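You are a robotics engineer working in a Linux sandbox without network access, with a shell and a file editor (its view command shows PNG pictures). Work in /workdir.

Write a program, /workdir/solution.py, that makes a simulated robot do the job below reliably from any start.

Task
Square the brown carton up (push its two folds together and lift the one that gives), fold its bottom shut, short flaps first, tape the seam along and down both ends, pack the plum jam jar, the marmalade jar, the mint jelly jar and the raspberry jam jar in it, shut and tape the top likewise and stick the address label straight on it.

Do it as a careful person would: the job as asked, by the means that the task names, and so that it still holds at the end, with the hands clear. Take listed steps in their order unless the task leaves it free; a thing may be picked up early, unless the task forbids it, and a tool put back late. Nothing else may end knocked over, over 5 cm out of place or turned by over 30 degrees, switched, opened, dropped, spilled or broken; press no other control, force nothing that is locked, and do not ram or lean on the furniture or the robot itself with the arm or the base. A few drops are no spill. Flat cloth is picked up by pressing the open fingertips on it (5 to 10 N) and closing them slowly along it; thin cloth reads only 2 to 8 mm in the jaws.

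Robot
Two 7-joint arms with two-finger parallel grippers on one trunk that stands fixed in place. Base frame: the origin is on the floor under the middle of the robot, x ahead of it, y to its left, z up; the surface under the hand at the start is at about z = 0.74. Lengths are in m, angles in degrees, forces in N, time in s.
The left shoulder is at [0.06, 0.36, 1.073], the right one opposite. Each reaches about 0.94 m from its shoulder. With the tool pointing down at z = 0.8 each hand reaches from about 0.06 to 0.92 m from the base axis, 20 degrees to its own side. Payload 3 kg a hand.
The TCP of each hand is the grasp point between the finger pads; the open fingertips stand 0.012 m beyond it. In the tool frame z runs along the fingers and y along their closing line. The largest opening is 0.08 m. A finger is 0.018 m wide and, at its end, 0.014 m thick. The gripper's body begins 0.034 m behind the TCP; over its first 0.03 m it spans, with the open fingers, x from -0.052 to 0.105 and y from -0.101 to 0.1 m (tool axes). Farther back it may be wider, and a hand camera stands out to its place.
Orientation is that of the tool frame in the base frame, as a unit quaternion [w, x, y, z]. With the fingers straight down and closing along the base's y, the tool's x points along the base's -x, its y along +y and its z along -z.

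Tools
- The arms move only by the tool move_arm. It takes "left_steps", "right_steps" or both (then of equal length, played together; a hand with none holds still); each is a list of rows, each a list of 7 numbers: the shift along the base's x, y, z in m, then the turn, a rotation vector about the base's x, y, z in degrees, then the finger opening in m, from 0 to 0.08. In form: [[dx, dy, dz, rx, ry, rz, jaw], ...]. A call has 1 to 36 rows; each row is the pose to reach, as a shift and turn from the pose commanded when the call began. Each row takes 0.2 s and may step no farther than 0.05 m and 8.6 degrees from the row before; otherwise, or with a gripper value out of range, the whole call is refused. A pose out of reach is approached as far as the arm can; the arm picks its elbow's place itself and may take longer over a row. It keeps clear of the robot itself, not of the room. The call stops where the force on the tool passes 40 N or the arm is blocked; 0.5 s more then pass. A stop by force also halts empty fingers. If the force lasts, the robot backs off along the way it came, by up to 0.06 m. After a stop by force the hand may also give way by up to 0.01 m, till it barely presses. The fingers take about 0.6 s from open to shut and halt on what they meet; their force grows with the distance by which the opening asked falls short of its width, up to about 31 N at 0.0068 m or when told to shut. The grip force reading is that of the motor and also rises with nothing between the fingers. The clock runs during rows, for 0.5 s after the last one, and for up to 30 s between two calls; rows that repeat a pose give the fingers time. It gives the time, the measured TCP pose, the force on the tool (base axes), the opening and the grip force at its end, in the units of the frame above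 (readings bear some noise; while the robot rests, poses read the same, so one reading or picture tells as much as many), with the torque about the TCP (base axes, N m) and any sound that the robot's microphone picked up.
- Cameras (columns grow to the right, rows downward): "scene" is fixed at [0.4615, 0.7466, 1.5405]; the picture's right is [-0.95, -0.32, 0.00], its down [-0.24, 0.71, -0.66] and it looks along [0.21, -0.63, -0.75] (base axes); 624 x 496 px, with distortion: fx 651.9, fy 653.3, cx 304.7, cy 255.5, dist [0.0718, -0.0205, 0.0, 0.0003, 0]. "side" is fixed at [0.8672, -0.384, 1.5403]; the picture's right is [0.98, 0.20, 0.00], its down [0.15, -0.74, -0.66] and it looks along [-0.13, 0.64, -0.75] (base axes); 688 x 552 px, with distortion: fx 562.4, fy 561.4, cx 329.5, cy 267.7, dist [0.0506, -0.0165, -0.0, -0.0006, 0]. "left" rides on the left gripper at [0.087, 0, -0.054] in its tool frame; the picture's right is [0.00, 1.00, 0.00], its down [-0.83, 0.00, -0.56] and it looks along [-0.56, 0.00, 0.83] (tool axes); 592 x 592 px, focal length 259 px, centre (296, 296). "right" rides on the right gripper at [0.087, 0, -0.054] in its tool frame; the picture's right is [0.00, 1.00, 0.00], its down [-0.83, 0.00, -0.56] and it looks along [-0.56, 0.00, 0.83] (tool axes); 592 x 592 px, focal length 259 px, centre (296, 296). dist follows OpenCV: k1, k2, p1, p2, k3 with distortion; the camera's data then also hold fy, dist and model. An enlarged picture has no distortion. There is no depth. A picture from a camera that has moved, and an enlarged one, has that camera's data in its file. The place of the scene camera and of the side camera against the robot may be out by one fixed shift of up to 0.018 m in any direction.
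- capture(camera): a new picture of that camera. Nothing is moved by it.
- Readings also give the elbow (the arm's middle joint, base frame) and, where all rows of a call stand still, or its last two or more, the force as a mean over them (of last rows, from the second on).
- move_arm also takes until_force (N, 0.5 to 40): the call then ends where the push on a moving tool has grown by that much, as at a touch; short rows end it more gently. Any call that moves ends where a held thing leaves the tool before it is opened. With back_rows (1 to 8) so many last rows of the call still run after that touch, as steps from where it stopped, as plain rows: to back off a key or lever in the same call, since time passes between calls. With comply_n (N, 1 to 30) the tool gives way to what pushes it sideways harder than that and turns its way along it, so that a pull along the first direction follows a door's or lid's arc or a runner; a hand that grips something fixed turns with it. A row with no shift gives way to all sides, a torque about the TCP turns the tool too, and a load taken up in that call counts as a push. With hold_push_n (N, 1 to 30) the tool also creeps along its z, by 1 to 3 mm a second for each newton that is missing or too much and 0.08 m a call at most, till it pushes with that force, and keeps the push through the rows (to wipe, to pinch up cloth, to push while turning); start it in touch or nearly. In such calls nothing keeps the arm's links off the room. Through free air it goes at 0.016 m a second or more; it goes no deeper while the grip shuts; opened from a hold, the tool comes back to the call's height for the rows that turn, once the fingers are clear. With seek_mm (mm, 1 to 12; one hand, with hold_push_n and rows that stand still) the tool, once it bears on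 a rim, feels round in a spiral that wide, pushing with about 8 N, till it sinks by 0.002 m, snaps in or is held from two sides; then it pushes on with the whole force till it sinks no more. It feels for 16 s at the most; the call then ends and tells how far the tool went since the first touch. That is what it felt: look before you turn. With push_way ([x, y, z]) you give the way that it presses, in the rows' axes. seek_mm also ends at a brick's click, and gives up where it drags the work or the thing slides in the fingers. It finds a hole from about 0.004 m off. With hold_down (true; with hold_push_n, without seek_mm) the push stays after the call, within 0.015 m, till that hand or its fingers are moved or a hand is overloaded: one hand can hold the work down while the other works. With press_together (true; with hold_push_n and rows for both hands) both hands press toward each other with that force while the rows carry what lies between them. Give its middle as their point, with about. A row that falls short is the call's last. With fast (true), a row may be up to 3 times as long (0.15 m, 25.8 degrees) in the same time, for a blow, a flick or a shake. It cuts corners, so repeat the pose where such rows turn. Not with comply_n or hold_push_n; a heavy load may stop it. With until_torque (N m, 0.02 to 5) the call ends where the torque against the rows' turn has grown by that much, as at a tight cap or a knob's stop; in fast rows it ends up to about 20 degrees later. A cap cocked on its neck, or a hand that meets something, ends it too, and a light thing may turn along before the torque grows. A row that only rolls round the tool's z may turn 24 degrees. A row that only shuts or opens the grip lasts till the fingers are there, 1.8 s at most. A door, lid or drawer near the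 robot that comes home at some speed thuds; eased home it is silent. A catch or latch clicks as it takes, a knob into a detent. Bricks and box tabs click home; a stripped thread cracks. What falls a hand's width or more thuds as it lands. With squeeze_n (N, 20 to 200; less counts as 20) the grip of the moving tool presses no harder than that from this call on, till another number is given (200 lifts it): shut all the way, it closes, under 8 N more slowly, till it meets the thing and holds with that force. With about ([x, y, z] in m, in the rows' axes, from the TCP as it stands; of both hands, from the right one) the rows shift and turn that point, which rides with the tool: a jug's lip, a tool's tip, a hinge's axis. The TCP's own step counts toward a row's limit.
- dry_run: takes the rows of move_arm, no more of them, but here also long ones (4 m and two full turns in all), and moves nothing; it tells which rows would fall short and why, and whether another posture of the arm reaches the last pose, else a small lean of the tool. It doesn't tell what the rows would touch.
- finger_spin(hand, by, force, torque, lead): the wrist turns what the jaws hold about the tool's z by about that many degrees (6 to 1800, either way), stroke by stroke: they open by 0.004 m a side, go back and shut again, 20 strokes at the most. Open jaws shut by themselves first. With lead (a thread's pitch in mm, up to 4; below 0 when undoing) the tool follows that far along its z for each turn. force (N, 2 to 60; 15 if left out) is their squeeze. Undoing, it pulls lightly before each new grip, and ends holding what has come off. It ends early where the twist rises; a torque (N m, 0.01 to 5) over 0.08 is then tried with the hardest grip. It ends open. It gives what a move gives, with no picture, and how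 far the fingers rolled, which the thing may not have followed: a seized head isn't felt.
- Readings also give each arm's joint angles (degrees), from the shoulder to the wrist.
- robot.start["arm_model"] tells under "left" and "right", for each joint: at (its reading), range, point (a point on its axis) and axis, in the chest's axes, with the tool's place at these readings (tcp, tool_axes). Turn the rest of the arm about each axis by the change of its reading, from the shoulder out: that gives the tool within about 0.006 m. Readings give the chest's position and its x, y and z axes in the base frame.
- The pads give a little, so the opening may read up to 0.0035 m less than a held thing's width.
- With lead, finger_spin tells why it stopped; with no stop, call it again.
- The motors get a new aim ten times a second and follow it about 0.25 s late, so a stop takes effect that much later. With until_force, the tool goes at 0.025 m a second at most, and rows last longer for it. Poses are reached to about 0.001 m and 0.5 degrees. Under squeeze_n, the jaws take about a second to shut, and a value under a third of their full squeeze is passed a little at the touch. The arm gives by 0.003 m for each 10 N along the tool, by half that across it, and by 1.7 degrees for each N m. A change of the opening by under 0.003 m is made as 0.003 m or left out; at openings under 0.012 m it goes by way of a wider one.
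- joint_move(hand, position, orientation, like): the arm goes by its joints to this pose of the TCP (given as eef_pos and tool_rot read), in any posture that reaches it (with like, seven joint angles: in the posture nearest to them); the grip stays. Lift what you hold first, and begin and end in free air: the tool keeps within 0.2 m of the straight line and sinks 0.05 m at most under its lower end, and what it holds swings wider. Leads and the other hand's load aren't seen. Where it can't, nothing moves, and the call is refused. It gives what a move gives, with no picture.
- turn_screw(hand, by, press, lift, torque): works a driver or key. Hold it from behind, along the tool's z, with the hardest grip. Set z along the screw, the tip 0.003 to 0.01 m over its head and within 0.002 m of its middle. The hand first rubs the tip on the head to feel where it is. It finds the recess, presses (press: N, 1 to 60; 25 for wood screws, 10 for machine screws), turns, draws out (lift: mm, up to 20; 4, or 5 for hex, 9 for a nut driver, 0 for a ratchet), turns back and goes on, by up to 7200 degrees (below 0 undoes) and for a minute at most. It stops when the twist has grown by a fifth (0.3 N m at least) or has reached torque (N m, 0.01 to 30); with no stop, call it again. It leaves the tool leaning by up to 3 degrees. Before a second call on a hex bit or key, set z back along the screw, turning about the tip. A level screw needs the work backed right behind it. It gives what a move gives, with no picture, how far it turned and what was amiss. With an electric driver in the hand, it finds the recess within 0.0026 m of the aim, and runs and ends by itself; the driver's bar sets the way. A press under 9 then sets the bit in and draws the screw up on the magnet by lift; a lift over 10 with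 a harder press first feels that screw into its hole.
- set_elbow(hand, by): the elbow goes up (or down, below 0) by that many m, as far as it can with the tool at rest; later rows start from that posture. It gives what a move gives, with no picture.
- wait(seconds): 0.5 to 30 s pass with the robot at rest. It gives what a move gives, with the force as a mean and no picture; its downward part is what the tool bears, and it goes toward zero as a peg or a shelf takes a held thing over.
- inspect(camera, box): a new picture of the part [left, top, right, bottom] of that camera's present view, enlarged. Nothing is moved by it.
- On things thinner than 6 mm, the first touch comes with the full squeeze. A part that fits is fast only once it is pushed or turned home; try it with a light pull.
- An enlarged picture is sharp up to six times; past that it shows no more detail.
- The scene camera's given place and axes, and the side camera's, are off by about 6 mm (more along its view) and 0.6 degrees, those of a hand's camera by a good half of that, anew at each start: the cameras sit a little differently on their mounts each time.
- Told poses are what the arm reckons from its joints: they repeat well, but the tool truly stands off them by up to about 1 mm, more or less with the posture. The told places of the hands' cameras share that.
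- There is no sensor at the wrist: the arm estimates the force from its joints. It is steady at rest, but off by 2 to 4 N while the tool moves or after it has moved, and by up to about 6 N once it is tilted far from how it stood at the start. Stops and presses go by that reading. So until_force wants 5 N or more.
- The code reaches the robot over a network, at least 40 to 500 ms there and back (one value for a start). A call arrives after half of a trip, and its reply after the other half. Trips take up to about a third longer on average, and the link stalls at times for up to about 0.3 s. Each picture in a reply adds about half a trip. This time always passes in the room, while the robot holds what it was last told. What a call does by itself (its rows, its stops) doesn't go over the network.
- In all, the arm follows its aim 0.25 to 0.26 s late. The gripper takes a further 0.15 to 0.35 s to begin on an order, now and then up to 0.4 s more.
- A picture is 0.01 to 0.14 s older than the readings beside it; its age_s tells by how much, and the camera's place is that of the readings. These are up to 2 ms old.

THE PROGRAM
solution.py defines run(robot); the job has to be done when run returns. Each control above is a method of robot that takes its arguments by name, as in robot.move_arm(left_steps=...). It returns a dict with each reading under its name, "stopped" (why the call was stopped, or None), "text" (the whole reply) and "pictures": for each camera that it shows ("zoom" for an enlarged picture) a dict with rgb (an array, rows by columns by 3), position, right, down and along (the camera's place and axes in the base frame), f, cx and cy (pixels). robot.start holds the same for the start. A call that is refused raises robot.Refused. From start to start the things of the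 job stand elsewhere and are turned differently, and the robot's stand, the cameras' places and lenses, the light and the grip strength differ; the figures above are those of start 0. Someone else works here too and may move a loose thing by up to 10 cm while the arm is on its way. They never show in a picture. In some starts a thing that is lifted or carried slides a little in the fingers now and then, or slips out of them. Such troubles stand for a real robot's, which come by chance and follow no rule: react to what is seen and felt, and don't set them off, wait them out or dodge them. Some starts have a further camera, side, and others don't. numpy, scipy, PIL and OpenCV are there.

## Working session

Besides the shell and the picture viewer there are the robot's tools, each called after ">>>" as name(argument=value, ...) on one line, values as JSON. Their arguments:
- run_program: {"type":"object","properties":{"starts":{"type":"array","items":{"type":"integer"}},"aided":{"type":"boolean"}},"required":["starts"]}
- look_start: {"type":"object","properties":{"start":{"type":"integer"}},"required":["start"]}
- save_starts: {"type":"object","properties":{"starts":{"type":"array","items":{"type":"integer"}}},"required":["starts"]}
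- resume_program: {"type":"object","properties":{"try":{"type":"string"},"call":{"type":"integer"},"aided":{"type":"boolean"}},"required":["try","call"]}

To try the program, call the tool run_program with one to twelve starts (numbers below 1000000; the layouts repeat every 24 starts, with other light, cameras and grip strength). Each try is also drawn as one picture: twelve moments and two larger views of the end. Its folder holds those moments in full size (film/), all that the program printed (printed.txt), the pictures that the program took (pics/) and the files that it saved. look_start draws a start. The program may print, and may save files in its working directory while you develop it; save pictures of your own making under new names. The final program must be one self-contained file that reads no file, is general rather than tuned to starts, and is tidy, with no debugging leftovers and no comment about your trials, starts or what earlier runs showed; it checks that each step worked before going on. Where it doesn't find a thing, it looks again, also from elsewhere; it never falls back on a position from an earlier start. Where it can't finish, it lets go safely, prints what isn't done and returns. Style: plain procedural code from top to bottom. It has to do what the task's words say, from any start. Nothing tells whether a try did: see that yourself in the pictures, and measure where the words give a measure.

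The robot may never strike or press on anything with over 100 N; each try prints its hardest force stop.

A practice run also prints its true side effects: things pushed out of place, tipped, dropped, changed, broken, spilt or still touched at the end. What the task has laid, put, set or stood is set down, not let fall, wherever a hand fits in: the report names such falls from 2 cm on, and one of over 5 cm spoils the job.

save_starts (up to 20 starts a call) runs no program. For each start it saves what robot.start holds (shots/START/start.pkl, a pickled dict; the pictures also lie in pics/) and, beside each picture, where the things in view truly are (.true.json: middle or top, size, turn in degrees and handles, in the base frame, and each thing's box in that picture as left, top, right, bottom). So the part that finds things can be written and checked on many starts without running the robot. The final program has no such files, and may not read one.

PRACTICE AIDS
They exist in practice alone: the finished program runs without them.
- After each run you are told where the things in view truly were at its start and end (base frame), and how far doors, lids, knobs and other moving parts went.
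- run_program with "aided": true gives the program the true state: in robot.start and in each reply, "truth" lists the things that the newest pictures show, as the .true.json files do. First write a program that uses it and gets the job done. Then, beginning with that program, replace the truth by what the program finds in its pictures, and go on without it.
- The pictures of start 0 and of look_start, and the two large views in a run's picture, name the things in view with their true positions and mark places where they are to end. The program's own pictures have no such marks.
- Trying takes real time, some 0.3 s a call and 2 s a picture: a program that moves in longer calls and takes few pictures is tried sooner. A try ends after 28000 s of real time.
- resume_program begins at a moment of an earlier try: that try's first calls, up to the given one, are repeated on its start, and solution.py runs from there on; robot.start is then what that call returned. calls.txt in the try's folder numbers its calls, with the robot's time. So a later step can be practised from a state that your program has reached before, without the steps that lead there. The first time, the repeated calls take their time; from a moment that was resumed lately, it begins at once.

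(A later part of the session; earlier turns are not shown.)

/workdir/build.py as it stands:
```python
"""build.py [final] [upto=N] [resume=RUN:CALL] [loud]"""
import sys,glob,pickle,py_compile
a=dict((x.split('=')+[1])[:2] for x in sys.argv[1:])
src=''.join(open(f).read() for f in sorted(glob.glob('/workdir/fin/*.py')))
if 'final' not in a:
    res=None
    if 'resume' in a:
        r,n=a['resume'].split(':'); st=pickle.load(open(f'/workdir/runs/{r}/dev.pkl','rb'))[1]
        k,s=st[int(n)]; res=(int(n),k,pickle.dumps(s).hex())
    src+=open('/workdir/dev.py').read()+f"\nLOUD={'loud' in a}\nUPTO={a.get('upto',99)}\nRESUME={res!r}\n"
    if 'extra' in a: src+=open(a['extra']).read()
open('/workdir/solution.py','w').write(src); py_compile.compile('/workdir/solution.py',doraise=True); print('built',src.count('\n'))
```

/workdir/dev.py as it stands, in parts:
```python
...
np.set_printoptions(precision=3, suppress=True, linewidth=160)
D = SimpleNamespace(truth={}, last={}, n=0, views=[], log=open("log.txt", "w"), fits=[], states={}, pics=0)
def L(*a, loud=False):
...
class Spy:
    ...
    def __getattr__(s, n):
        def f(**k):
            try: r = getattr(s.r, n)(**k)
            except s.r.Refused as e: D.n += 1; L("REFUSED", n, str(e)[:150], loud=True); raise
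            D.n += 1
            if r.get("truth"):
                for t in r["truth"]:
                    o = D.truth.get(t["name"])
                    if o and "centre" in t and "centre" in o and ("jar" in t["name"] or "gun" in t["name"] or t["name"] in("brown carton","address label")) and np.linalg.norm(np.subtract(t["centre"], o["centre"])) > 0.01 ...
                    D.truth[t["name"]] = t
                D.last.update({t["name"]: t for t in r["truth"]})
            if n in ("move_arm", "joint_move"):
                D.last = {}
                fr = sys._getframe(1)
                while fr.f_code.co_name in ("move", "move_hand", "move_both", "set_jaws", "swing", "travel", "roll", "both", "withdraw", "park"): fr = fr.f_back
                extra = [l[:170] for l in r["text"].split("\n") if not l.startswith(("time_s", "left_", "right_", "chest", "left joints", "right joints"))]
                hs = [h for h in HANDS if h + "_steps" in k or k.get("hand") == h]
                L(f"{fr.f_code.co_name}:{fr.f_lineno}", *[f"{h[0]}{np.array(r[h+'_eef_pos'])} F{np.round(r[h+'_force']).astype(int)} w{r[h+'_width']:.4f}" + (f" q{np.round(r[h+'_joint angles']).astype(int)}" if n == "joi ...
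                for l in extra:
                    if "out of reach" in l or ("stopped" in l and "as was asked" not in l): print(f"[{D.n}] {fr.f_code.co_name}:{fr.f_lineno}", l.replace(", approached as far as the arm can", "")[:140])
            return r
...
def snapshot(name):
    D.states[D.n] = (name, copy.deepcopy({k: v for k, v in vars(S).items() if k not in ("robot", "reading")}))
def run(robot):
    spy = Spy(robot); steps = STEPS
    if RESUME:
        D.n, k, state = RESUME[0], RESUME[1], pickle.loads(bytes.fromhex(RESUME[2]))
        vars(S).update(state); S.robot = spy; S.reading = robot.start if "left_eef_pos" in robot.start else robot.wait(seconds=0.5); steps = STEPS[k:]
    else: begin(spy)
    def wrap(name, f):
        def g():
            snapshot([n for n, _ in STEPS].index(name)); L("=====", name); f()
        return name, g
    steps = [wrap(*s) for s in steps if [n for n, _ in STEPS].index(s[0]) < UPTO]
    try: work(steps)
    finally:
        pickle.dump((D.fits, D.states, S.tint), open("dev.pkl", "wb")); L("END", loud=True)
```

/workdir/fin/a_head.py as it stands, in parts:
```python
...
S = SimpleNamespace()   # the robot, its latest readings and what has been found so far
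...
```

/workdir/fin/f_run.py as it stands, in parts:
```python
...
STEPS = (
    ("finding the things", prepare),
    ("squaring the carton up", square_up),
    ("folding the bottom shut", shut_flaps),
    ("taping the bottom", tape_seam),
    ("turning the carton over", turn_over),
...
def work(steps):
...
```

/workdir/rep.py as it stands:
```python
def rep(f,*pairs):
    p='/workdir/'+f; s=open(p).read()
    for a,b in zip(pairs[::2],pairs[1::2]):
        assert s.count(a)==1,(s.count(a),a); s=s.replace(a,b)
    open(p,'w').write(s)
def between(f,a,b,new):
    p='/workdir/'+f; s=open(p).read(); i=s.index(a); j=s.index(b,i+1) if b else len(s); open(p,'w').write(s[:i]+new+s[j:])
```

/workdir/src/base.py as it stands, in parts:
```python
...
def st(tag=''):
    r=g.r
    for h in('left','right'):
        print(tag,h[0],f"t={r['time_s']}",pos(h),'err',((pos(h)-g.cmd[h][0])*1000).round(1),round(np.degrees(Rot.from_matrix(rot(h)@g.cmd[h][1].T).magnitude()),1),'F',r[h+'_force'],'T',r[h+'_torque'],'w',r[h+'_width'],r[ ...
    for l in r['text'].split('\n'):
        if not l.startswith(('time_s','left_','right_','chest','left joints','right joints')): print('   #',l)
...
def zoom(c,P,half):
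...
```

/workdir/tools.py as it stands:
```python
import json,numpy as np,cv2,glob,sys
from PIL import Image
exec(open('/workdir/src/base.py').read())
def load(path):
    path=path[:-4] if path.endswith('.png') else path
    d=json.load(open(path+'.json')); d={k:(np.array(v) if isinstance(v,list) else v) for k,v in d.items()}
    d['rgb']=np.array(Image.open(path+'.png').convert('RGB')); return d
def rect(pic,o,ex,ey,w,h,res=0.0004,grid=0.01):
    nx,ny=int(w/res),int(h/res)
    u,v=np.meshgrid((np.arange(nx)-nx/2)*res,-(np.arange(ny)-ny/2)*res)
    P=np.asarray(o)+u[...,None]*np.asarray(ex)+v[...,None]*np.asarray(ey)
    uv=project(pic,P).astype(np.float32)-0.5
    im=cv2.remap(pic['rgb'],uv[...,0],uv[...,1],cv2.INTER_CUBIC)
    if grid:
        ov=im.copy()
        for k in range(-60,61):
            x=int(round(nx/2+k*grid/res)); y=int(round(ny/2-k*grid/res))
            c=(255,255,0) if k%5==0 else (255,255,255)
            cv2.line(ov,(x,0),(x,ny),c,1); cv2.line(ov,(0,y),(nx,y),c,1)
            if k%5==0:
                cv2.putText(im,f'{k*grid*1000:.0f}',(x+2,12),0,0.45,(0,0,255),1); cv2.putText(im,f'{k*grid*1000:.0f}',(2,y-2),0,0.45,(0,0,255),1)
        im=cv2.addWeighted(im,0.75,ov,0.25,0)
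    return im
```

```bash
cd /workdir && grep -E "=====|FIT|JAR|GUN|LABEL|snap|rip|thud" runs/055_start17/log.txt | cut -c1-250; tail -12 runs/055_start17/log.txt | cut -c1-250
```

```text
[31 47s] ===== squaring the carton up
[36 55s] FIT lying [0.607 0.05 ] [-3.  4.  4. -1.  4.  1.] 0.93 T[0.607 0.051 0.742] y-93.0 t0 in[0.565, 0.053, 0.813] bbf=0 btf=0 bw=178 fbf=0 ftf=0 lbf=0 ltf=0 lw=2 rbf=-0 rtf=-0 rw=2
[50 95s] FIT lying [0.608 0.048] [-3. 35.  1.  1.  2. -1.] 0.94 T[0.608 0.049 0.742] y-93.0 t0 in[0.566, 0.051, 0.813] bbf=0 btf=0 bw=145 lbf=0 ltf=0 lw=35 rbf=-0 rtf=-0 rw=35
[67 149s] FIT standing [0.647 0.049] [-4. 84.  1.  1.  3.  2.] 0.93 T[0.659 0.12  0.859] y176.0 t90 in[0.654, 0.048, 0.901] bbf=0 btf=0 bw=96 fbf=1 ftf=1 lbf=0 lw=84 rbf=-0 rw=84
[67 149s] ===== folding the bottom shut
[75 169s] FIT standing [0.646 0.048] [ -3.  84.   1.   1. -52. -51.] 0.93 T[0.658 0.119 0.859] y176.0 t90 in[0.654, 0.048, 0.901] bbf=-52 btf=-0 bw=96 fbf=-52 ftf=1 lbf=0 lw=84 rbf=-0 rw=84
[85 191s] FIT standing [0.646 0.046] [ -4.  87.  67.   1. -51. -51.] 0.94 T[0.655 0.117 0.859] y175.0 t90 in[0.649, 0.046, 0.901] bbf=-52 btf=2 bw=93 fbf=-51 ftf=-0 lbf=66 lw=87 rbf=-0 rw=87
[95 216s] FIT standing [0.646 0.048] [ -5.  87.  65. 100. -51. -51.] 0.99 T[0.655 0.119 0.859] y175.0 t90 in[0.649, 0.048, 0.901] bbf=-52 btf=-0 bw=93 fbf=-51 ftf=0 lbf=66 lw=87 rbf=65 rw=87
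[109 254s] FIT standing [0.646 0.05 ] [ -5.  87. 116. 116.  54. 133.] 0.8 T[0.656 0.121 0.859] y175.0 t90 in[0.649, 0.05, 0.901] bbf=53 btf=0 bw=93 fbf=52 ftf=0 lbf=89 lw=87 rbf=89 rw=87
[109 254s] ===== taping the bottom
[116 270s] GUN [ 0.774 -0.27  10.205] [32.3 10.2] 10.0
[124 286s] lay_tape:1023 r[0.788 0.035 1.095] F[ 6  0 -4] w0.0221 heard: rip
[125 288s] lay_tape:1024 r[0.768 0.039 1.109] F[1 0 9] w0.0220 heard: rip
[126 290s] lay_tape:1025 r[0.68  0.047 1.11 ] F[ 1  0 12] w0.0220 heard: rip, rip
[129 299s] lay_tape:1030 r[0.583 0.057 1.109] F[ 2  0 15] w0.0220 heard: rip, rip
[130 301s] lay_tape:1031 r[0.396 0.073 1.049] F[ 0  0 -4] w0.0221 heard: rip
[132 308s] lay_tape:1033 r[0.405 0.072 0.981] F[-8  1 -3] w0.0223 heard: rip
[140 317s] lay_tape:1038 r[0.423 0.071 1.136] F[-1  1 -3] w0.0220 heard: snap
[149 336s] FIT standing [0.653 0.051] [ -3.  87.  82.  83. 128. 127.] 0.87 T[0.659 0.124 0.859] y177.0 t90 in[0.656, 0.052, 0.901] bbf=90 btf=0 bw=93 fbf=90 ftf=1 lbf=90 lw=87 rbf=90 rw=87
[149 336s] ===== turning the carton over
[161 366s] FIT on end [0.647 0.039] [-3. 93. -0. -1.  1.  0.] 0.91 T[0.651 0.111 0.844] y-93.0 t93 in[0.688, 0.037, 0.84] bbf=90 btf=0 bw=93 fbf=90 ftf=1 lbf=90 rbf=90 rtf=0 rw=87
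[172 391s] FIT standing [0.635 0.041] [-10.  92.   1.   2.  -2.  -1.] 0.95 T[0.645 0.112 0.79 ] y-10.0 t90 in[0.632, 0.042, 0.748] btf=-0 bw=93 fbf=90 ftf=1 ltf=0 lw=87 rtf=-0 rw=87
[172 391s] ===== packing the jars
[180 409s] FIT standing [0.635 0.041] [-10.  93.   1.   2. -51. -51.] 0.94 T[0.644 0.112 0.79 ] y-10.0 t90 in[0.631, 0.041, 0.748] bbf=90 btf=-52 bw=93 ftf=-51 ltf=0 lw=87 rtf=-0 rw=87
[194 444s] FIT standing [0.636 0.037] [-13.  93. -58. -55. -11. -50.] 0.95 T[0.649 0.108 0.79 ] y-13.0 t90 in[0.633, 0.038, 0.748] bbf=90 btf=-52 bw=93 ftf=-51 ltf=-56 lw=87 rtf=-61 rw=87
[199 452s] JAR plum jam jar [0.615 0.32 ] ([0.615, 0.32, 0.773], 0)
[209 468s] JAR plum jam jar [ 0.677 -0.003] ([0.676, -0.003, 0.781], 0)
[214 475s] FIT standing [0.636 0.038] [-13.  93. -58. -55. -11. -51.] 0.93 T[0.649 0.108 0.79 ] y-13.0 t90 in[0.633, 0.038, 0.748] btf=-52 bw=93 fbf=90 ftf=-51 ltf=-56 lw=87 rtf=-61 rw=87
[219 483s] JAR marmalade jar [0.614 0.405] ([0.615, 0.405, 0.773], 0)
[229 500s] JAR marmalade jar [0.584 0.017] ([0.583, 0.018, 0.781], 0)
[234 508s] FIT standing [0.636 0.038] [-13.  93. -58. -55. -51. -51.] 0.96 T[0.649 0.108 0.79 ] y-13.0 t90 in[0.633, 0.038, 0.748] btf=-52 bw=93 fbf=90 ftf=-51 ltf=-56 lw=87 rtf=-61 rw=87
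[239 518s] JAR mint jelly jar [0.7   0.319] ([0.7, 0.32, 0.773], 0)
[249 534s] JAR mint jelly jar [0.691 0.057] ([0.692, 0.058, 0.781], 0)
[254 541s] FIT standing [0.636 0.037] [-13.  93. -58. -55. -11. -51.] 0.95 T[0.649 0.108 0.79 ] y-13.0 t90 in[0.633, 0.038, 0.748] btf=-52 bw=93 fbf=90 ftf=-51 ltf=-56 lw=87 rtf=-61 rw=87
[259 552s] JAR raspberry jam jar [0.7   0.405] ([0.7, 0.405, 0.773], 0)
[269 568s] JAR raspberry jam jar [0.597 0.079] ([0.596, 0.079, 0.781], 0)
[274 576s] FIT standing [0.636 0.037] [-13.  93. -58. -55. -50. -51.] 0.98 T[0.649 0.108 0.79 ] y-13.0 t90 in[0.633, 0.038, 0.748] btf=-52 bw=93 fbf=90 ftf=-51 ltf=-56 lw=87 rtf=-61 rw=87
[274 576s] ===== folding the top shut
[269 568s] JAR raspberry jam jar [0.597 0.079] ([0.596, 0.079, 0.781], 0)
[270 568s] side_views:590 l[0.704 0.022 1.04 ] F[-1  1  0] w0.0706 r[ 0.456 -0.46   1.1  ] F[ 0  1 -1] w0.0799 left hand out of reach, approached as far as the arm can: row 1 (row 1: the arm is stretched; short by 0.029 m and 0.0 degrees)
[271 569s] side_views:591 l[0.636 0.227 1.1  ] F[ 1 -1  0] w0.0706 q[  1   5   7 110  19  64 -90]
[272 573s] side_views:591 l[0.636 0.228 1.1  ] F[0 0 0] w0.0799 r[ 0.636 -0.152  1.1  ] F[ 0  2 -1] w0.0799
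[274 576s] FIT standing [0.636 0.037] [-13.  93. -58. -55. -50. -51.] 0.98 T[0.649 0.108 0.79 ] y-13.0 t90 in[0.633, 0.038, 0.748] btf=-52 bw=93 fbf=90 ftf=-51 ltf=-56 lw=87 rtf=-61 rw=87
[274 576s] ===== folding the top shut
[275 576s] push_short:900 l[0.636 0.227 1.1  ] F[ 0  0 -1] w0.0799
[276 577s] push_short:900 l[0.456 0.46  1.1  ] F[ 1 -1  0] w0.0799
[277 580s] push_short:901 r[ 0.753 -0.057  1.032] F[-1  1  0] w0.0400 right hand out of reach, approached as far as the arm can: row 7 (row 7: the arm is stretched; short by 0.014 m and 4.0 degrees)
[278 582s] push_short:902 r[ 0.755 -0.055  1.023] F[-1  1  0] w0.0400 right hand out of reach, approached as far as the arm can: row 1 (row 1: the arm is stretched; short by 0.03 m and 4.0 degrees)
[279 584s] let_go:1266 l[0.456 0.46  1.1  ] F[0 0 0] w0.0799 r[ 0.753 -0.056  1.031] F[1 1 0] w0.0400 right hand out of reach, approached as far as the arm can: row 1 (row 1: the arm is stretched; short by 0.03 m and 0.0 degrees)
[279 584s] END
```

View /workdir/runs/055_start17/film.png

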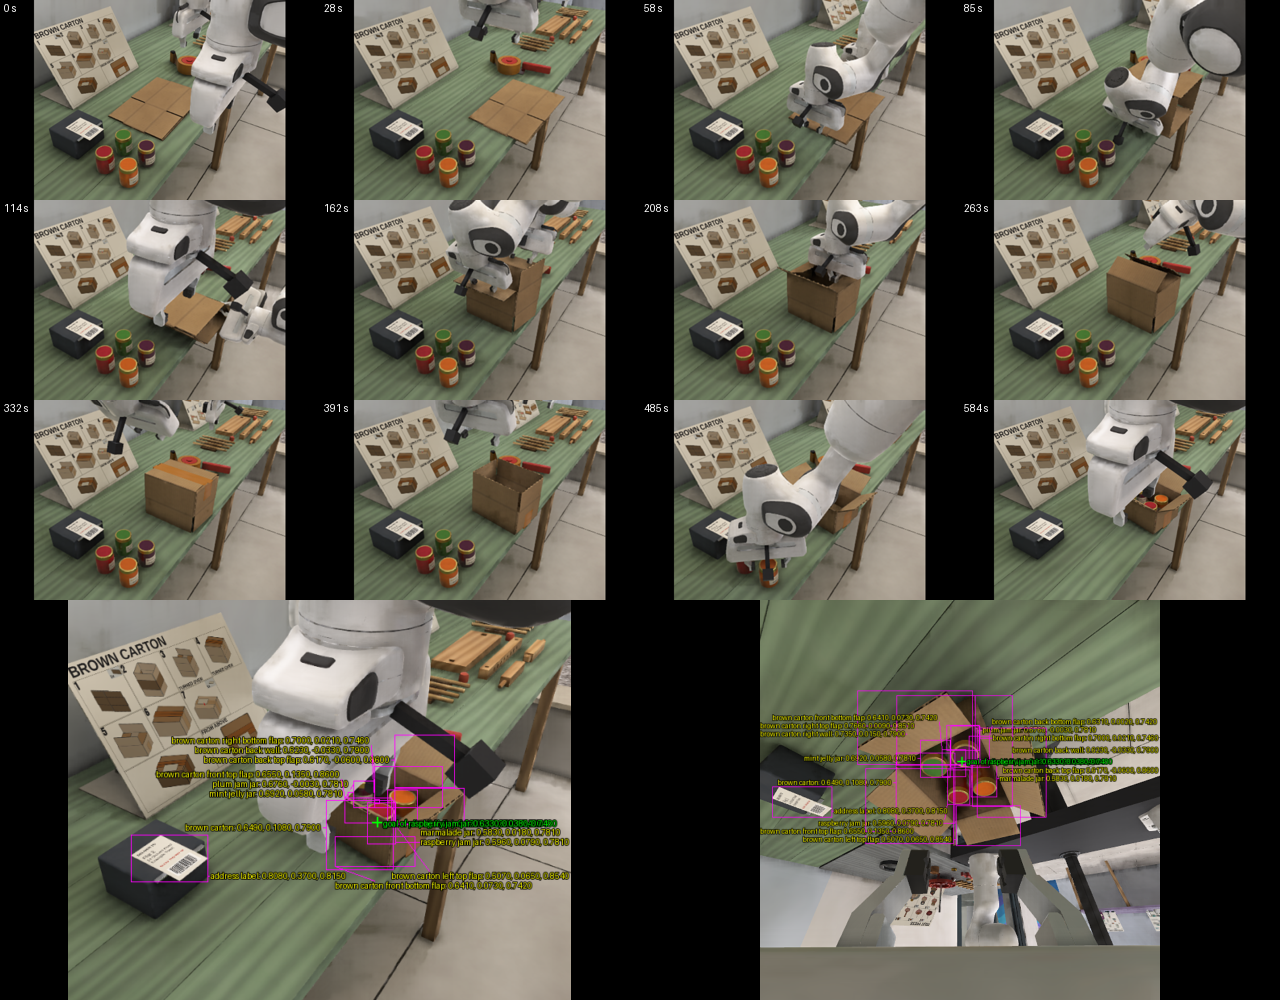

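```bash
cd /workdir && ls src; grep -n "def " src/base.py | head -80; cat kin.py | head -60
```

```text
base.py
e1.py
label_e.py
9:def rv(x,y,z): return Rot.from_rotvec([x,y,z],degrees=True).as_matrix()
10:def Rx(a): return rv(a,0,0)
11:def Ry(a): return rv(0,a,0)
12:def Rz(a): return rv(0,0,a)
13:def unit(v): v=np.asarray(v,float); return v/np.linalg.norm(v)
14:def frame(z,x=None,y=None):
21:def q2R(q): return Rot.from_quat([q[1],q[2],q[3],q[0]]).as_matrix()
22:def R2q(R):
24:def pos(h): return np.array(g.r[h+'_eef_pos'])
25:def rot(h): return q2R(g.r[h+'_tool_rot'])
26:def force(h): return np.array(g.r[h+'_force'])
27:def init(robot):
31:def take(r):
34:def sync(h): g.cmd[h][0]=pos(h); g.cmd[h][1]=rot(h)
35:def line(a,b,n):
38:def nrows(a,b,v,w):
40:def play(paths,**kw):
58:def fill(h,t,prev=None):
62:def go(left=None,right=None,v=0.045,w=8,hold=0,**kw):
72:def mv(h,p=None,R=None,j=None,**kw): return go(**{h:(p,R,j)},**kw)
73:def jm(h,p,R,like=None):
76:def st(tag=''):
82:def cap(c):
84:def project(pic,P):
92:def zoom(c,P,half):
103:def view_pose(target,cam,up=(0,0,1)):
108:def tr(*keys):
112:def brief(tag=''):
119:def ctr(all_=None):
125:def see(P=(0.7,0.05,0.82),half=0.26,cam='side'):
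127:def T_(n): return g.truth.get('brown carton '+n)
128:def look(*cams):
132:def standing():
140:def boxframe(end='bottom'):
144:def short_flap(o,Q,s,top=112):
146:    def tip(phi,dz=-0.0025):
154:def long_pose(o,Q,s,phi,tilt=38,r=0.05,gap=0.0):
162:def splay_pose(o,Q,s,phi,r=0.055,tilt=20,up=0):
166:def splay(o,Q,top=90,t=6):
167:    def both(L,**k): return dict(left=[splay_pose(o,Q,1,a,**k) for a in L],right=[splay_pose(o,Q,-1,a,**k) for a in L])
172:def close_flaps():
186:def low(R,n=(0,0,1)):
189:def gun_pose(o,Q,x,z,gam):
192:def pick_gun(c,yaw):
195:def tape_truth():
198:def put_gun(p,R):
201:def squeeze_pose(c,Q,s,beta,gap,lean=45,gx=-0.035,gz=0.016,tilt=78):
204:def tip_over(c,Q,end):
217:def qs(): print('   q',g.r['left_joint angles'],g.r['right_joint angles'])
218:def stand_up(c,Q,end):
220:    def P(c,b,r=0.0,j=0.0):
232:def splay_short(o,Q,top=95,t=6):
233:    def P(s,phi,up=0):
245:def pack(o,Q,jar,sx,sy,tilt=12):
253:def push_short(h,o,Q,s,top=102):
254:    def P(phi,out=0,up=0):
265:def close_long(o,Q):
274:def tape(o,Q,gunc,gunyaw):
276:    def hold(z,j): return o+Q@A(-0.055,0,z)-low(R),R,j
import pickle,numpy as np
from tools import *
M=pickle.load(open('/workdir/shots/17/start.pkl','rb'))['arm_model']
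CH=A(0,0,1.073)
def _rm(a,t):
    K=np.array([[0,-a[2],a[1]],[a[2],0,-a[0]],[-a[1],a[0],0]]); return np.eye(3)+np.sin(t)*K+(1-np.cos(t))*K@K
MM={h:dict(at=np.array(M[h]['at']),rng=np.array(M[h]['range']),pt=np.array(M[h]['point'])+CH,ax=np.array([unit(a) for a in M[h]['axis']]),tcp=np.array(M[h]['tcp'])+CH,R=Rot.from_matrix(np.array(M[h]['tool_axes']).T).as_matrix()) for h in M}
def fk(h,q):
    m=MM[h]; R=np.eye(3); t=np.zeros(3); P=[];X=[]
    for i in range(7):
        p=R@m['pt'][i]+t; a=R@m['ax'][i]; P.append(p); X.append(a)
        Q=_rm(a,np.radians(q[i]-m['at'][i])); R=Q@R; t=Q@(t-p)+p
    return R@m['tcp']+t,R@m['R'],np.array(P),np.array(X)
def ik(h,p,R,q,iters=60,centre=0.0):
    m=MM[h]; q=np.array(q,float); mid=m['rng'].mean(1); half=(m['rng'][:,1]-m['rng'][:,0])/2
    for it in range(iters):
        pp,RR,P,X=fk(h,q)
        e=np.r_[p-pp,0.3*Rot.from_matrix(R@RR.T).as_rotvec()]
        if np.linalg.norm(e)<1e-4 and (centre==0 or it>iters//2): break
        J=np.vstack([np.cross(X,pp-P).T,0.3*X.T])
        Ji=J.T@np.linalg.inv(J@J.T+1e-4*np.eye(6))
        d=np.degrees(Ji@e)
        if centre and it<iters//2:
            u=(q-mid)/half; d+=(np.eye(7)-Ji@J)@(-centre*u**5*10)
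        s=np.abs(d).max(); d*=min(1,12/s) if s>0 else 1
        q=np.clip(q+d,m['rng'][:,0],m['rng'][:,1])
    pp,RR,P,X=fk(h,q)
    return q,np.linalg.norm(np.r_[p-pp,0.3*Rot.from_matrix(R@RR.T).as_rotvec()])
def margin(h,q): r=MM[h]['rng']; return np.minimum(q-r[:,0],r[:,1]-q).min()
def sols(h,p,R,n=30,seed=0):
    rg=np.random.default_rng(seed); r=MM[h]['rng']; out=[]
    for k in range(n):
        q=rg.uniform(r[:,0],r[:,1])*0.8; q[3]=rg.uniform(50,150)
        q,e=ik(h,p,R,q,80,1.0)
        if e<1e-3 and not any(np.abs(q-o).max()<20 for o in out): out.append(q)
    out.sort(key=lambda q:-margin(h,q))
    return out
def show(h,p,R,n=30,k=6):
    for q in sols(h,p,R,n)[:k]:
        P=fk(h,q)[2]; print('  ',q.round(0),'m',margin(h,q).round(0),'elbow',P[3].round(2),'wrist',P[4].round(2))
```

```bash
cd /workdir && sed -n 250,275p src/base.py; grep -l push_short runs/04*/solution.py 2>/dev/null | head; ls runs/040*/ runs/041*/ | head -30; cat vt.py | head -60
```

```text
    p=edge+T@Q@A(sx*0.026,0,0.065)
    go(left=[(p+A(0,0,0.17),R),(p+A(0,0,0.02),)]); mv('left',p,v=0.01,hold=1); brief('down'); see(half=0.2)
    mv('left',p+Q@A(sx*0.005,0,0),j=0.07,hold=2); mv('left',p+A(0,0,0.17))
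def push_short(h,o,Q,s,top=102):
    def P(phi,out=0,up=0):
        lam=np.interp(phi,[-70,-30,60,102],[18 if s>0 else 0,12 if s>0 else 0,12,14]); a=np.radians(phi)
        R=Q@Ry(-s*lam)@Rz(180 if s>0 else 0)@DOWN
        w=A(-s*np.sin(a),0,np.cos(a)); n=A(s*np.cos(a),0,np.sin(a)); c=A(s*(0.1+out),0,up-0.004)+0.003*n
        tip=o+Q@(c+0.057*w) if phi>lam else o+Q@(c+0.072*w)+R[:,2]*0.015
        return tip-R@A(-0.009,0,0.012),R,0.04
    p=P(-60,0.012,0.1); jm(h,p[0],p[1],[20,25,10,100,0,50,-140] if s>0 else [-30,0,0,140,0,50,-30])
    go(**{h:[P(-60,0.012)]}); brief(); qs()
    go(**{h:[P(f) for f in np.linspace(-60,0,12)]}); brief(); see(half=0.2)
    go(**{h:[P(f) for f in np.linspace(0,top,20)[1:]]}); brief(); g.robot.wait(seconds=8); see(half=0.2)
    go(**{h:[P(f) for f in np.linspace(top,50,8)[1:]]+[P(50,0,0.1)]})
def close_long(o,Q):
    R=Q@Rx(-10)@Rz(-90)@DOWN
    mv('left',o+Q@A(0,0.03,0.1),R,j=0.08,hold=2); mv('left',o+Q@A(0,0.03,0.007),v=0.015,hold=2); brief(); see(half=0.2)
    p=long_pose(o,Q,-1,-55,gap=0.012); jm('right',p[0]+A(0,-0.03,0.12),p[1],[20,10,5,120,30,50,-50]); go(right=p)
    go(right=[long_pose(o,Q,-1,f) for f in range(-50,61,5)],hold=1); brief()
    mv('left',pos('left')+A(0,0.03,0.1)); go(right=[long_pose(o,Q,-1,f) for f in range(65,91,5)]+[long_pose(o,Q,-1,90,gap=-0.006)],hold=1); brief()
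    p=long_pose(o,Q,1,-55,gap=0.012); go(left=[(p[0]+A(0,0.03,0.09),p[1],p[2]),p])
    go(left=[long_pose(o,Q,1,f) for f in range(-50,91,5)]+[long_pose(o,Q,1,90,gap=-0.004)],hold=1); g.robot.wait(seconds=8); brief(); look(); ctr()
    go(left=[long_pose(o,Q,1,f) for f in range(85,39,-5)]+[(o+A(-0.05,0.25,0.2),)],right=[long_pose(o,Q,-1,f) for f in range(85,39,-5)]+[(o+A(-0.05,-0.25,0.2),)])
def tape(o,Q,gunc,gunyaw):
    R=Q@Ry(-35)@DOWN
runs/040_start17/solution.py
runs/041_start17/solution.py
runs/042_start17/solution.py
runs/043_start17/solution.py
runs/044_start17/solution.py
runs/045_start17/solution.py
runs/046_start17/solution.py
runs/047_start17/solution.py
runs/048_start17/solution.py
runs/049_start17/solution.py
runs/040_start17/:
calls.txt
film
film.png
pics
printed.txt
solution.py

runs/041_start17/:
calls.txt
film
film.png
pics
printed.txt
solution.py
import pickle,numpy as np,cv2,time,json,sys
from PIL import Image
np.set_printoptions(precision=4,suppress=True,linewidth=170)
exec(open('/workdir/fin/a_head.py').read()); [exec(open(f'/workdir/fin/{n}.py').read(),globals()) for n in('b_motion','c_vision','d_find')]
def reset(start):
    P=pickle.load(open(f'/workdir/shots/{start}/start.pkl','rb'))['pictures']
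    S.table=0.74; S.tint={h:white_balance(P[h]) for h in HANDS}; S.mount={h:np.zeros(6) for h in HANDS}
def draw(view,pieces,k=2,box=None,all_edges=False):
    im=cv2.resize(view.rgb.astype(np.uint8),None,fx=k,fy=k,interpolation=cv2.INTER_CUBIC)
    if pieces is not None:
        w,n,p=outline(view,pieces)
        for q in p: cv2.circle(im,tuple(np.int32(((q+0.5)*k-0.5)*16)),16,(0,0,255),-1,shift=4)
        if box=='auto' and len(p):
            a=np.maximum(p.min(0)-25,0)*k; b=(p.max(0)+25)*k; im=im[int(a[1]):int(b[1]),int(a[0]):int(b[0])]
    return im
def sheet(ims,cols=3,w=520,h=None,out='v/a.png'):
    h=h or w*2//3; T=[]
    for im in ims:
        s=min(w/im.shape[1],h/im.shape[0]); r=cv2.resize(im,None,fx=s,fy=s,interpolation=cv2.INTER_AREA); t=np.zeros((h,w,3),np.uint8); t[:r.shape[0],:r.shape[1]]=r[:h,:w]; T.append(t)
    while len(T)%cols: T.append(T[0]*0)
    Image.fromarray(np.vstack([np.hstack(T[i:i+cols]) for i in range(0,len(T),cols)])).save('/workdir/'+out)
```

```bash
cd /workdir && awk -F'[][ ]' '$2>=109 && $2<=148' runs/055_start17/log.txt | cut -c1-170; ls runs/055_start17/pics | sed -n 1,60p | tr '\n' ' '
```

```text
[109 254s] FIT standing [0.646 0.05 ] [ -5.  87. 116. 116.  54. 133.] 0.8 T[0.656 0.121 0.859] y175.0 t90 in[0.649, 0.05, 0.901] bbf=53 btf=0 bw=93 fbf=52 ftf=0 lbf=89 lw
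[109 254s] ===== taping the bottom
[110 254s] lay_tape:1013 r[ 0.645 -0.2    1.1  ] F[-2  0  1] w0.0796
[111 256s] lay_tape:1013 r[ 0.456 -0.461  1.1  ] F[-1  1 -1] w0.0796
[112 259s] lay_tape:1014 l[0.593 0.085 1.052] F[-1  1 -1] w0.0796 q[118  14 -90 134  -5  14  31]
[113 263s] lay_tape:1015 l[0.592 0.056 1.012] F[ 0 -1  1] w0.0497
[114 265s] lay_tape:1016 l[0.592 0.055 0.924] F[-1  1 16] w0.0292
[115 268s] pick_gun:972 r[ 0.698 -0.308  0.919] F[ 0  0 -1] w0.0596
[116 270s] GUN [ 0.774 -0.27  10.205] [32.3 10.2] 10.0
[117 270s] pick_gun:977 r[ 0.701 -0.312  0.77 ] F[-2 -1  1] w0.0596
[118 272s] pick_gun:978 r[ 0.7   -0.311  0.769] F[0 1 0] w0.0220
[119 274s]    moved red tape gun [0.745, -0.286, 0.769] 10.0 -> [0.744, -0.287, 0.799] 10.0 0
[119 274s] pick_gun:981 r[ 0.7   -0.312  0.799] F[-1  0 -6] w0.0220
[120 275s]    moved red tape gun [0.744, -0.287, 0.799] 10.0 -> [0.744, -0.287, 1.019] 10.0 0
[120 275s] pick_gun:982 r[ 0.7   -0.312  1.019] F[ 0  0 -5] w0.0220
[121 277s]    moved red tape gun [0.744, -0.287, 1.019] 10.0 -> [0.832, 0.033, 1.127] 64.0 90
[121 277s] lay_tape:1020 r[0.814 0.034 1.175] F[-3  1 -4] w0.0220
[122 283s]    moved red tape gun [0.832, 0.033, 1.127] 64.0 -> [0.832, 0.032, 0.992] 166.0 90
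[122 283s] lay_tape:1021 r[0.815 0.034 1.039] F[ 0  0 -5] w0.0220
[123 284s]    moved red tape gun [0.832, 0.032, 0.992] 166.0 -> [0.807, 0.034, 0.993] -6.0 90
[123 284s] lay_tape:1022 r[0.788 0.035 1.04 ] F[ 6  1 -5] w0.0220
[124 286s]    moved red tape gun [0.807, 0.034, 0.993] -6.0 -> [0.807, 0.033, 1.047] -14.0 90
[124 286s] lay_tape:1023 r[0.788 0.035 1.095] F[ 6  0 -4] w0.0221 heard: rip
[125 288s]    moved red tape gun [0.807, 0.033, 1.047] -14.0 -> [0.785, 0.037, 1.062] -179.0 90
[125 288s] lay_tape:1024 r[0.768 0.039 1.109] F[1 0 9] w0.0220 heard: rip
[126 290s]    moved red tape gun [0.785, 0.037, 1.062] -179.0 -> [0.697, 0.045, 1.062] 172.0 90
[126 290s] lay_tape:1025 r[0.68  0.047 1.11 ] F[ 1  0 12] w0.0220 heard: rip, rip
[127 292s] lay_tape:1027 l[0.651 0.105 0.965] F[0 1 0] w0.0596
[128 297s] lay_tape:1028 l[0.651 0.104 0.924] F[-3  0 13] w0.0592
[129 299s]    moved red tape gun [0.697, 0.046, 1.062] 172.0 -> [0.6, 0.055, 1.062] -165.0 90
[129 299s] lay_tape:1030 r[0.583 0.057 1.109] F[ 2  0 15] w0.0220 heard: rip, rip
[130 301s]    moved red tape gun [0.6, 0.055, 1.062] -165.0 -> [0.446, 0.068, 1.034] -6.0 90
[130 301s] lay_tape:1031 r[0.396 0.073 1.049] F[ 0  0 -4] w0.0221 heard: rip
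[131 306s]    moved red tape gun [0.446, 0.068, 1.034] -6.0 -> [0.453, 0.068, 1.019] -6.0 90
[131 306s] lay_tape:1032 r[0.405 0.072 1.036] F[-7  0 -3] w0.0221
[132 308s]    moved red tape gun [0.453, 0.068, 1.019] -6.0 -> [0.454, 0.067, 0.965] -6.0 90
[132 308s] lay_tape:1033 r[0.405 0.072 0.981] F[-8  1 -3] w0.0223 heard: rip
[133 310s]    moved red tape gun [0.454, 0.067, 0.965] -6.0 -> [0.474, 0.065, 0.977] -6.0 90
[133 310s] lay_tape:1035 r[0.428 0.07  1.001] F[-7  1 -5] w0.0223
[134 311s] lay_tape:1035 r[0.435 0.07  1.007] F[-10   1  -1] w0.0223
[135 312s] lay_tape:1035 r[0.442 0.07  1.013] F[-12   2   1] w0.0223
[136 313s] lay_tape:1035 r[0.45  0.07  1.019] F[-14   1   2] w0.0223
[137 314s] lay_tape:1035 r[0.458 0.069 1.024] F[-17   2   8] w0.0227
[138 315s] lay_tape:1035 r[0.467 0.069 1.029] F[-17   1   9] w0.0229
[139 316s]    moved red tape gun [0.504, 0.065, 0.994] -7.0 -> [0.485, 0.064, 0.992] -6.0 90
[139 316s] lay_tape:1037 r[0.446 0.068 1.024] F[ 0  0 -5] w0.0220
[140 317s]    moved red tape gun [0.485, 0.064, 0.992] -6.0 -> [0.462, 0.066, 1.103] -7.0 89
[140 317s] lay_tape:1038 r[0.423 0.071 1.136] F[-1  1 -3] w0.0220 heard: snap
[141 319s] lay_tape:1039 l[0.65  0.255 1.119] F[ 1  0 -1] w0.0596
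[142 321s]    moved red tape gun [0.463, 0.066, 1.102] -7.0 -> [0.745, -0.287, 0.79] 10.0 1
[142 321s] put_gun_back:989 r[ 0.701 -0.312  0.79 ] F[-2  0 -3] w0.0220
[143 328s]    moved red tape gun [0.745, -0.287, 0.79] 10.0 -> [0.746, -0.287, 0.77] 10.0 1
[143 328s] put_gun_back:990 r[ 0.701 -0.312  0.77 ] F[-3  2 -4] w0.0220
[144 329s] put_gun_back:991 r[ 0.701 -0.312  0.77 ] F[-2  1 -1] w0.0599
[145 330s] put_gun_back:993 r[ 0.7   -0.312  0.969] F[-1  0 -1] w0.0599
[146 332s] side_views:590 l[0.646 0.255 1.118] F[0 0 0] w0.0596 r[ 0.646 -0.311  1.101] F[-2  2 -1] w0.0599
[147 334s] side_views:591 l[0.646 0.241 1.1  ] F[ 0 -1  1] w0.0796 r[ 0.646 -0.141  1.101] F[0 1 1] w0.0799
038_right.json 038_right.png 043_left.json 043_left.png 044_right.json 044_right.png 062_left.json 062_left.png 063_right.json 063_right.png 085_left.json 085_left.png 086_right.json 086_right.png 094_left.json 094_left.png 095_right.json 095_right.png 106_left.json 106_left.png 107_right.json 107_right.png 118_left.json 118_left.png 119_right.json 119_right.png 135_left.json 135_left.png 136_right.json 136_right.png 144_right.json 144_right.png 180_left.json 180_left.png 181_right.json 181_right.png 193_left.json 193_left.png 194_right.json 194_right.png 206_left.json 206_left.png 207_right.json 207_right.png 214_left.json 214_left.png 215_right.json 215_right.png 230_left.json 230_left.png 231_right.json 231_right.png 236_left.json 236_left.png 247_left.json 247_left.png 251_left.json 251_left.png 252_right.json 252_right.png 
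```

```bash
cd /workdir && ls runs/055_start17/film; python3 - <<'E'
from PIL import Image
import glob
r='runs/055_start17/'
fs=[r+'pics/180_left.png',r+'pics/181_right.png',r+'pics/193_left.png',r+'pics/194_right.png']
ims=[Image.open(f).crop((96,0,496,372)).resize((600,558),Image.LANCZOS) for f in fs]
f=sorted(glob.glob(r+'film/*'))
W=Image.new('RGB',(1800,1116))
for i,m in enumerate(ims): W.paste(m,((i%2)*600,(i//2)*558))
W.paste(Image.open(f[8]).crop((250,100,560,400)).resize((600,558),Image.LANCZOS),(1200,0))
W.paste(Image.open(f[9]).crop((250,100,560,400)).resize((600,558),Image.LANCZOS),(1200,558))
W.resize((1500,930)).save('v/a.png')
E
```

```text
00_0s.png
01_28s.png
02_58s.png
03_85s.png
04_114s.png
05_162s.png
06_208s.png
07_263s.png
08_332s.png
09_391s.png
10_485s.png
11_584s.png
```

View /workdir/v/a.png

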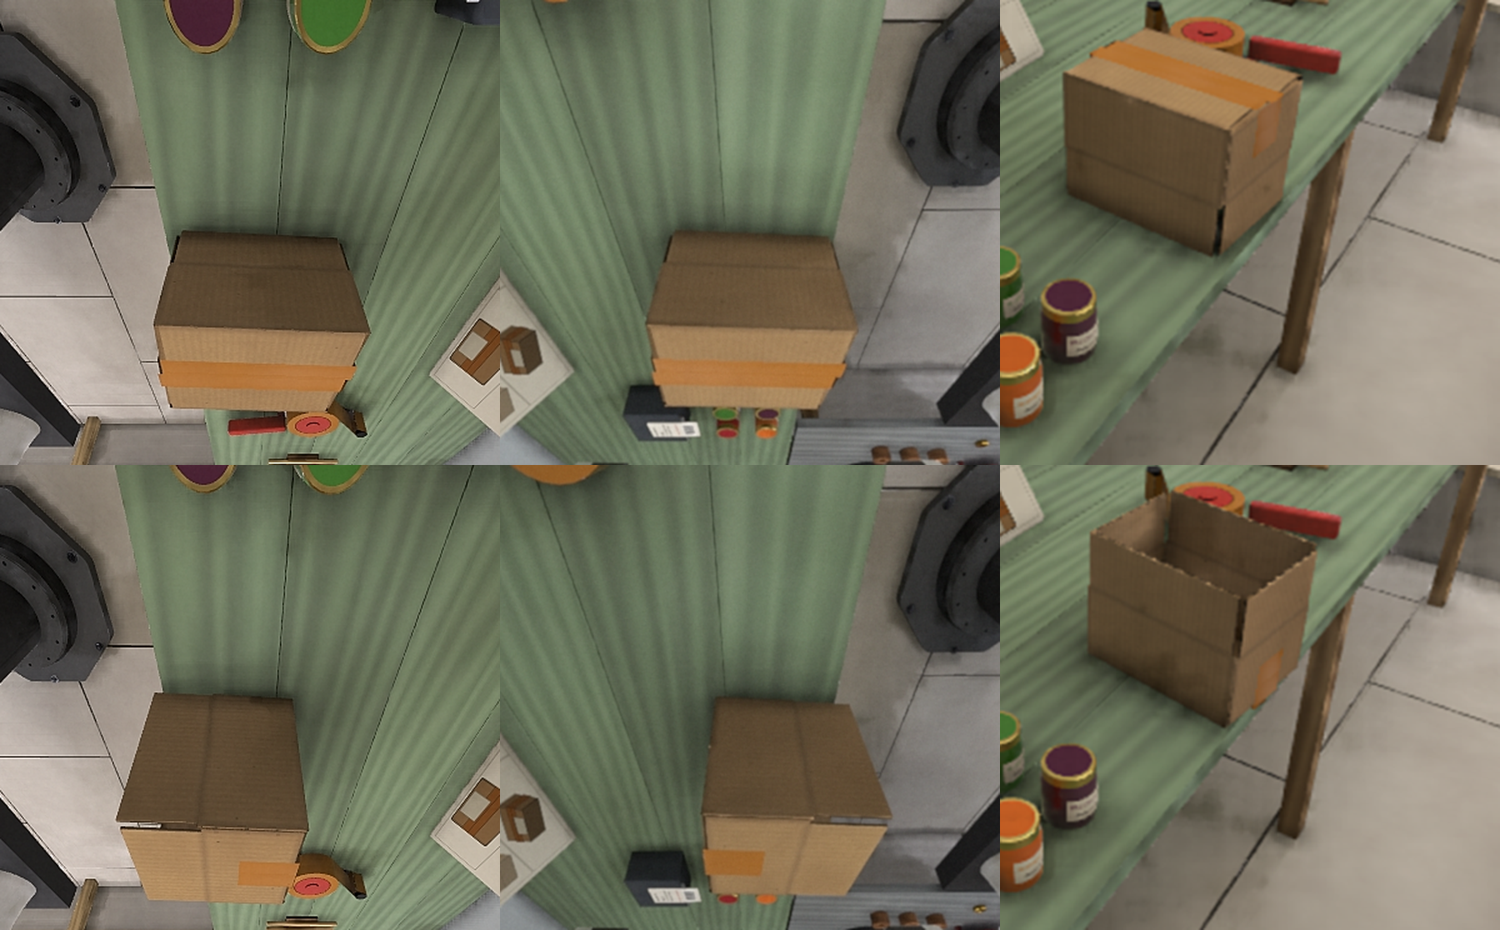

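```bash
cd /workdir && python3 - <<'E'
from rep import *
rep('dev.py','''        def f(**k):
            try:''','''        def f(**k):
            if D.n not in D.states: snapshot(D.step)
            try:''','fits=[], states={}, pics=0)','fits=[], states={}, pics=0, step=0)',
'''            snapshot([n for n, _ in STEPS].index(name)); L''','''            D.step = [n for n, _ in STEPS].index(name); snapshot(D.step); L''',
'''    try: work(steps)
''','''    try: experiment() if "experiment" in globals() else work(steps)
''')
open('dev.py','a').write('''def zoom(c, P, half):
    pic = S.robot.capture(camera=c)["pictures"][c]; v = np.array(P) - pic["position"]; z = v @ pic["along"]
    u, w, r = v @ pic["right"] / z * pic["f"] + pic["cx"], v @ pic["down"] / z * pic["f"] + pic["cy"], half / z * pic["f"]
    H, W = pic["rgb"].shape[:2]
    S.robot.inspect(camera=c, box=[int(max(0, u - r)), int(max(0, w - r)), int(min(W, u + r)), int(min(H, w + r))])
''')
rep('build.py',"k,s=st[int(n)];","k,s=st[max(c for c in st if c<=int(n))];")
E
for r in 028 029 045 046; do echo == $r; grep -n -i -B6 -A2 snap runs/${r}_start17/printed.txt | cut -c1-200 | tail -22; done; sed -n 274,300p src/base.py; cat last.sh
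```

```text
== 028
== 029
1--45 t=237.0 |l [0.66  0.107 0.923] e[1. 1. 4.] F[-1.5, -0.2, 35.4] w0.060 |r [0.438 0.083 1.002] e[-1.  1. -1.] F[-4.6, 0.5, -5.1] w0.022
2-[0.38, 1.05, 0.2]
3--38 t=238.7 |l [0.66  0.107 0.923] e[1. 1. 4.] F[0.0, -0.6, 34.4] w0.060 |r [0.455 0.082 1.016] e[-3.  3.  1.] F[-11.4, 3.4, 2.1] w0.022
4:   # heard: snap
5-[0.1, 1.0, -0.13]
6--32 t=240.0 |l [0.66  0.107 0.923] e[1. 1. 4.] F[0.1, -0.1, 34.4] w0.060 |r [0.469 0.081 1.026] e[-5.  4.  3.] F[-15.3, 3.4, 4.1] w0.023
== 045
4-[0.09  0.007] [ 2.8 -1.6  3.1] -2.6 [5.6, 0.2, -0.8] 0.0225 ['rip']
5-[0.    0.007] [ 0.8  1.5 10.7] -2.4 [2.3, 0.9, 13.8] 0.0288 ['rip']
6-side t=542.1 |l [0.652 0.093 0.854] e[-0. -0.  5.] F[-10.3, 1.9, 26.8] w0.060 |r [0.675 0.035 1.038] e[-1.  2.  7.] F[-0.6, 1.4, 4.9] w0.023
7-[-0.098  0.007  0.   ] [0.2 0.9 8. ] -0.3 [0.4, 0.9, 9.4] 0.0221 ['rip, rip']
8-[ -0.118   0.007 -55.   ] [-0.4  0.5  0.5] 0.0 [-0.8, 0.1, -4.0] 0.0221 ['rip']
9-[ -0.105  -0.006 -55.   ] [-2.9  0.7 -0. ] 1.6 [-8.0, 0.4, -5.0] 0.0227 []
10:[ -0.105  -0.04  -55.   ] [-2.8  0.3 -0.4] 1.5 [-6.1, 1.0, -2.8] 0.0227 ['rip, snap, rip']
11-[ -0.105  -0.08  -55.   ] [-3.2  0.7  0.2] 1.3 [-8.5, 0.4, -2.5] 0.0227 ['rip']
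12-[ -0.105  -0.08  -46.   ] [-8.1  2.6  1.2] 1.0 [-19.0, 0.1, -0.1] 0.0227 []
--
15-[ -0.105  -0.08  -37.   ] [-11.8   6.    6.2] 1.0 [-27.8, 2.4, 14.6] 0.0236 []
16-  STOP stopped in row 2 (right hand): the force on the tool passed its limit at 41 N (the readings are from after the
17-[ -0.105  -0.08  -34.   ] [0. 0. 0.] -0.0 [-6.7, 1.6, -2.4] 0.0227 []
18-[ -0.105  -0.08  -31.   ] [-1.   0.4 -0.7] 0.2 [-6.5, 0.6, -0.5] 0.0221 []
19-[ -0.12  -0.08 -31.  ] [ 1.8 -0.7 -1.4] 0.0 [0.9, -0.3, -4.7] 0.0221 []
20-[ -0.135  -0.08  -31.   ] [ 1.1 -1.1 -1.4] 0.0 [0.4, 0.4, -3.9] 0.0221 []
21:[ -0.16   0.05 -30.  ] [ 1.4 -0.6 -1.5] -0.2 [-1.4, 0.0, -4.0] 0.0221 ['snap']
22-put t=574.7 |l [0.658 0.242 1.054] e[-1. -0. -1.] F[0.2, 0.1, 0.3] w0.060 |r [ 0.698 -0.313  0.769] e[ 2. -1.  0.] F[-0.8, 0.9, 0.5] w0.022
== 046
5-[0.     0.0075] [-0.5  1.4  7. ] -0.2 [0.9, 1.0, 6.9] 0.022 ['rip, rip']
6-side t=542.6 |l [0.652 0.093 0.854] e[-0. -0.  5.] F[-8.6, 1.7, 26.5] w0.060 |r [0.676 0.035 1.039] e[-1.  2.  7.] F[0.5, 1.9, 10.0] w0.022
7-[-0.098   0.0075  0.    ] [-0.4  0.9  6.8] -0.2 [0.3, -1.9, 8.6] 0.022 ['rip, rip']
8-[ -0.118   0.007 -55.   ] [-0.5  0.5  0.5] 0.1 [-1.3, 0.6, -5.2] 0.0221 ['rip']
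9-[ -0.107  -0.006 -55.   ] [-2.9  0.8 -0.4] 1.6 [-7.9, 0.1, -4.8] 0.0221 []
10-[ -0.107  -0.035 -55.   ] [-3.2  1.1 -0.2] 1.1 [-5.8, 2.2, -2.0] 0.0223 ['rip']
11:[ -0.107  -0.055 -55.   ] [-3.   1.1  0.1] 1.2 [-5.8, 1.6, -3.5] 0.0223 ['snap, rip']
12-[ -0.107  -0.055 -46.   ] [-2.4  0.6 -0.1] 1.0 [-6.2, -0.2, -4.7] 0.0223 []
13:[ -0.107  -0.055 -43.   ] [-3.1  0.5 -0.4] 1.2 [-8.9, 1.1, -5.0] 0.0223 ['snap']
14-[ -0.135  -0.055 -43.   ] [-0.4  0.   0. ] -0.1 [-0.7, 0.0, -4.2] 0.0221 []
15-[ -0.16   0.05 -30.  ] [-0.7  0.3  0.4] -0.3 [-1.4, 1.4, -6.0] 0.0221 []
def tape(o,Q,gunc,gunyaw):
    R=Q@Ry(-35)@DOWN
    def hold(z,j): return o+Q@A(-0.055,0,z)-low(R),R,j
    jm('left',hold(0.13,0)[0]+A(0,0.03,0),R,[20,10,-40,130,60,30,-80]); qs()
    go(left=hold(0.09,0.05)); go(left=[hold(0.045,0.05),hold(0.02,0.035),hold(-0.005,0.03)],v=0.012,hold=2); brief('straddle')
    Gq=Rz(gunyaw); p=A(gunc[0],gunc[1],0.769)+Gq@A(-0.045,-0.0165,0)
    jm('right',p+A(0,0,0.2),Gq@DOWN,[5,30,0,100,0,50,0]); go(right=(p,None,0.06)); mv('right',j=0,hold=3); mv('right',p+A(0,0,0.03),v=0.01); mv('right',p+A(0,0,0.25)); brief('gun')
    P=lambda x,z,gam=0: gun_pose(o,Q,x,z,gam)
    go(right=[(A(0.6,-0.22,1.15),P(0,0)[1]),P(0.135,0.08)]); qs()
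    go(right=P(0.135,-0.06),v=0.03)
    go(right=P(0.107,-0.06),v=0.01,hold=3); brief('wall')
    go(right=P(0.107,-0.005),v=0.01); brief('up')
    go(right=[P(0.1+0.007*np.cos(a),0.0085*np.sin(a)) for a in np.radians([0,30,60,90])]+[P(0.07,0.0085),P(0.0,0.0085)],v=0.012); brief('mid')
    mv('left',pos('left')+A(-0.01,0,0.06))
    q=long_pose(o,Q,1,90,r=0.03,gap=0.04); go(left=[(pos('left')+A(0,0.12,0),),q]); go(left=long_pose(o,Q,1,90,r=0.03,gap=-0.005),v=0.01,hold=1); brief('side'); qs()
    go(right=P(-0.1,0.0085,-55),v=0.015,w=6)
    go(right=[P(-0.1-0.007*np.sin(a),0.0085*np.cos(a),-55) for a in np.radians([30,60,90])]+[P(-0.107,-0.072,-55)],v=0.01); brief('down')
    for gam in(-43,-39,-35):
        r=go(right=P(-0.107,-0.072,gam),w=3,hold=1); brief(gam)
        if 'snap' in r['text']: break
    go(right=[P(-0.15,-0.072,gam),P(-0.16,0.05,-30)],v=0.02); brief('away')
    go(left=[(pos('left')+A(0,0,0.03),),(pos('left')+A(0,0.15,0.2),)])
    put_gun(p,Gq@DOWN)
#!/bin/bash
# montage of the newest run's zoom pictures: last.sh [cols] [width] [pattern] [tail n]
cd /workdir; R=$(ls -d runs/* | sort -V | tail -1); python3 mont.py v/a.png ${1:-4} ${2:-400} $(ls $R/pics/*${3:-zoom}.png | tail -${4:-99}); echo $R
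```

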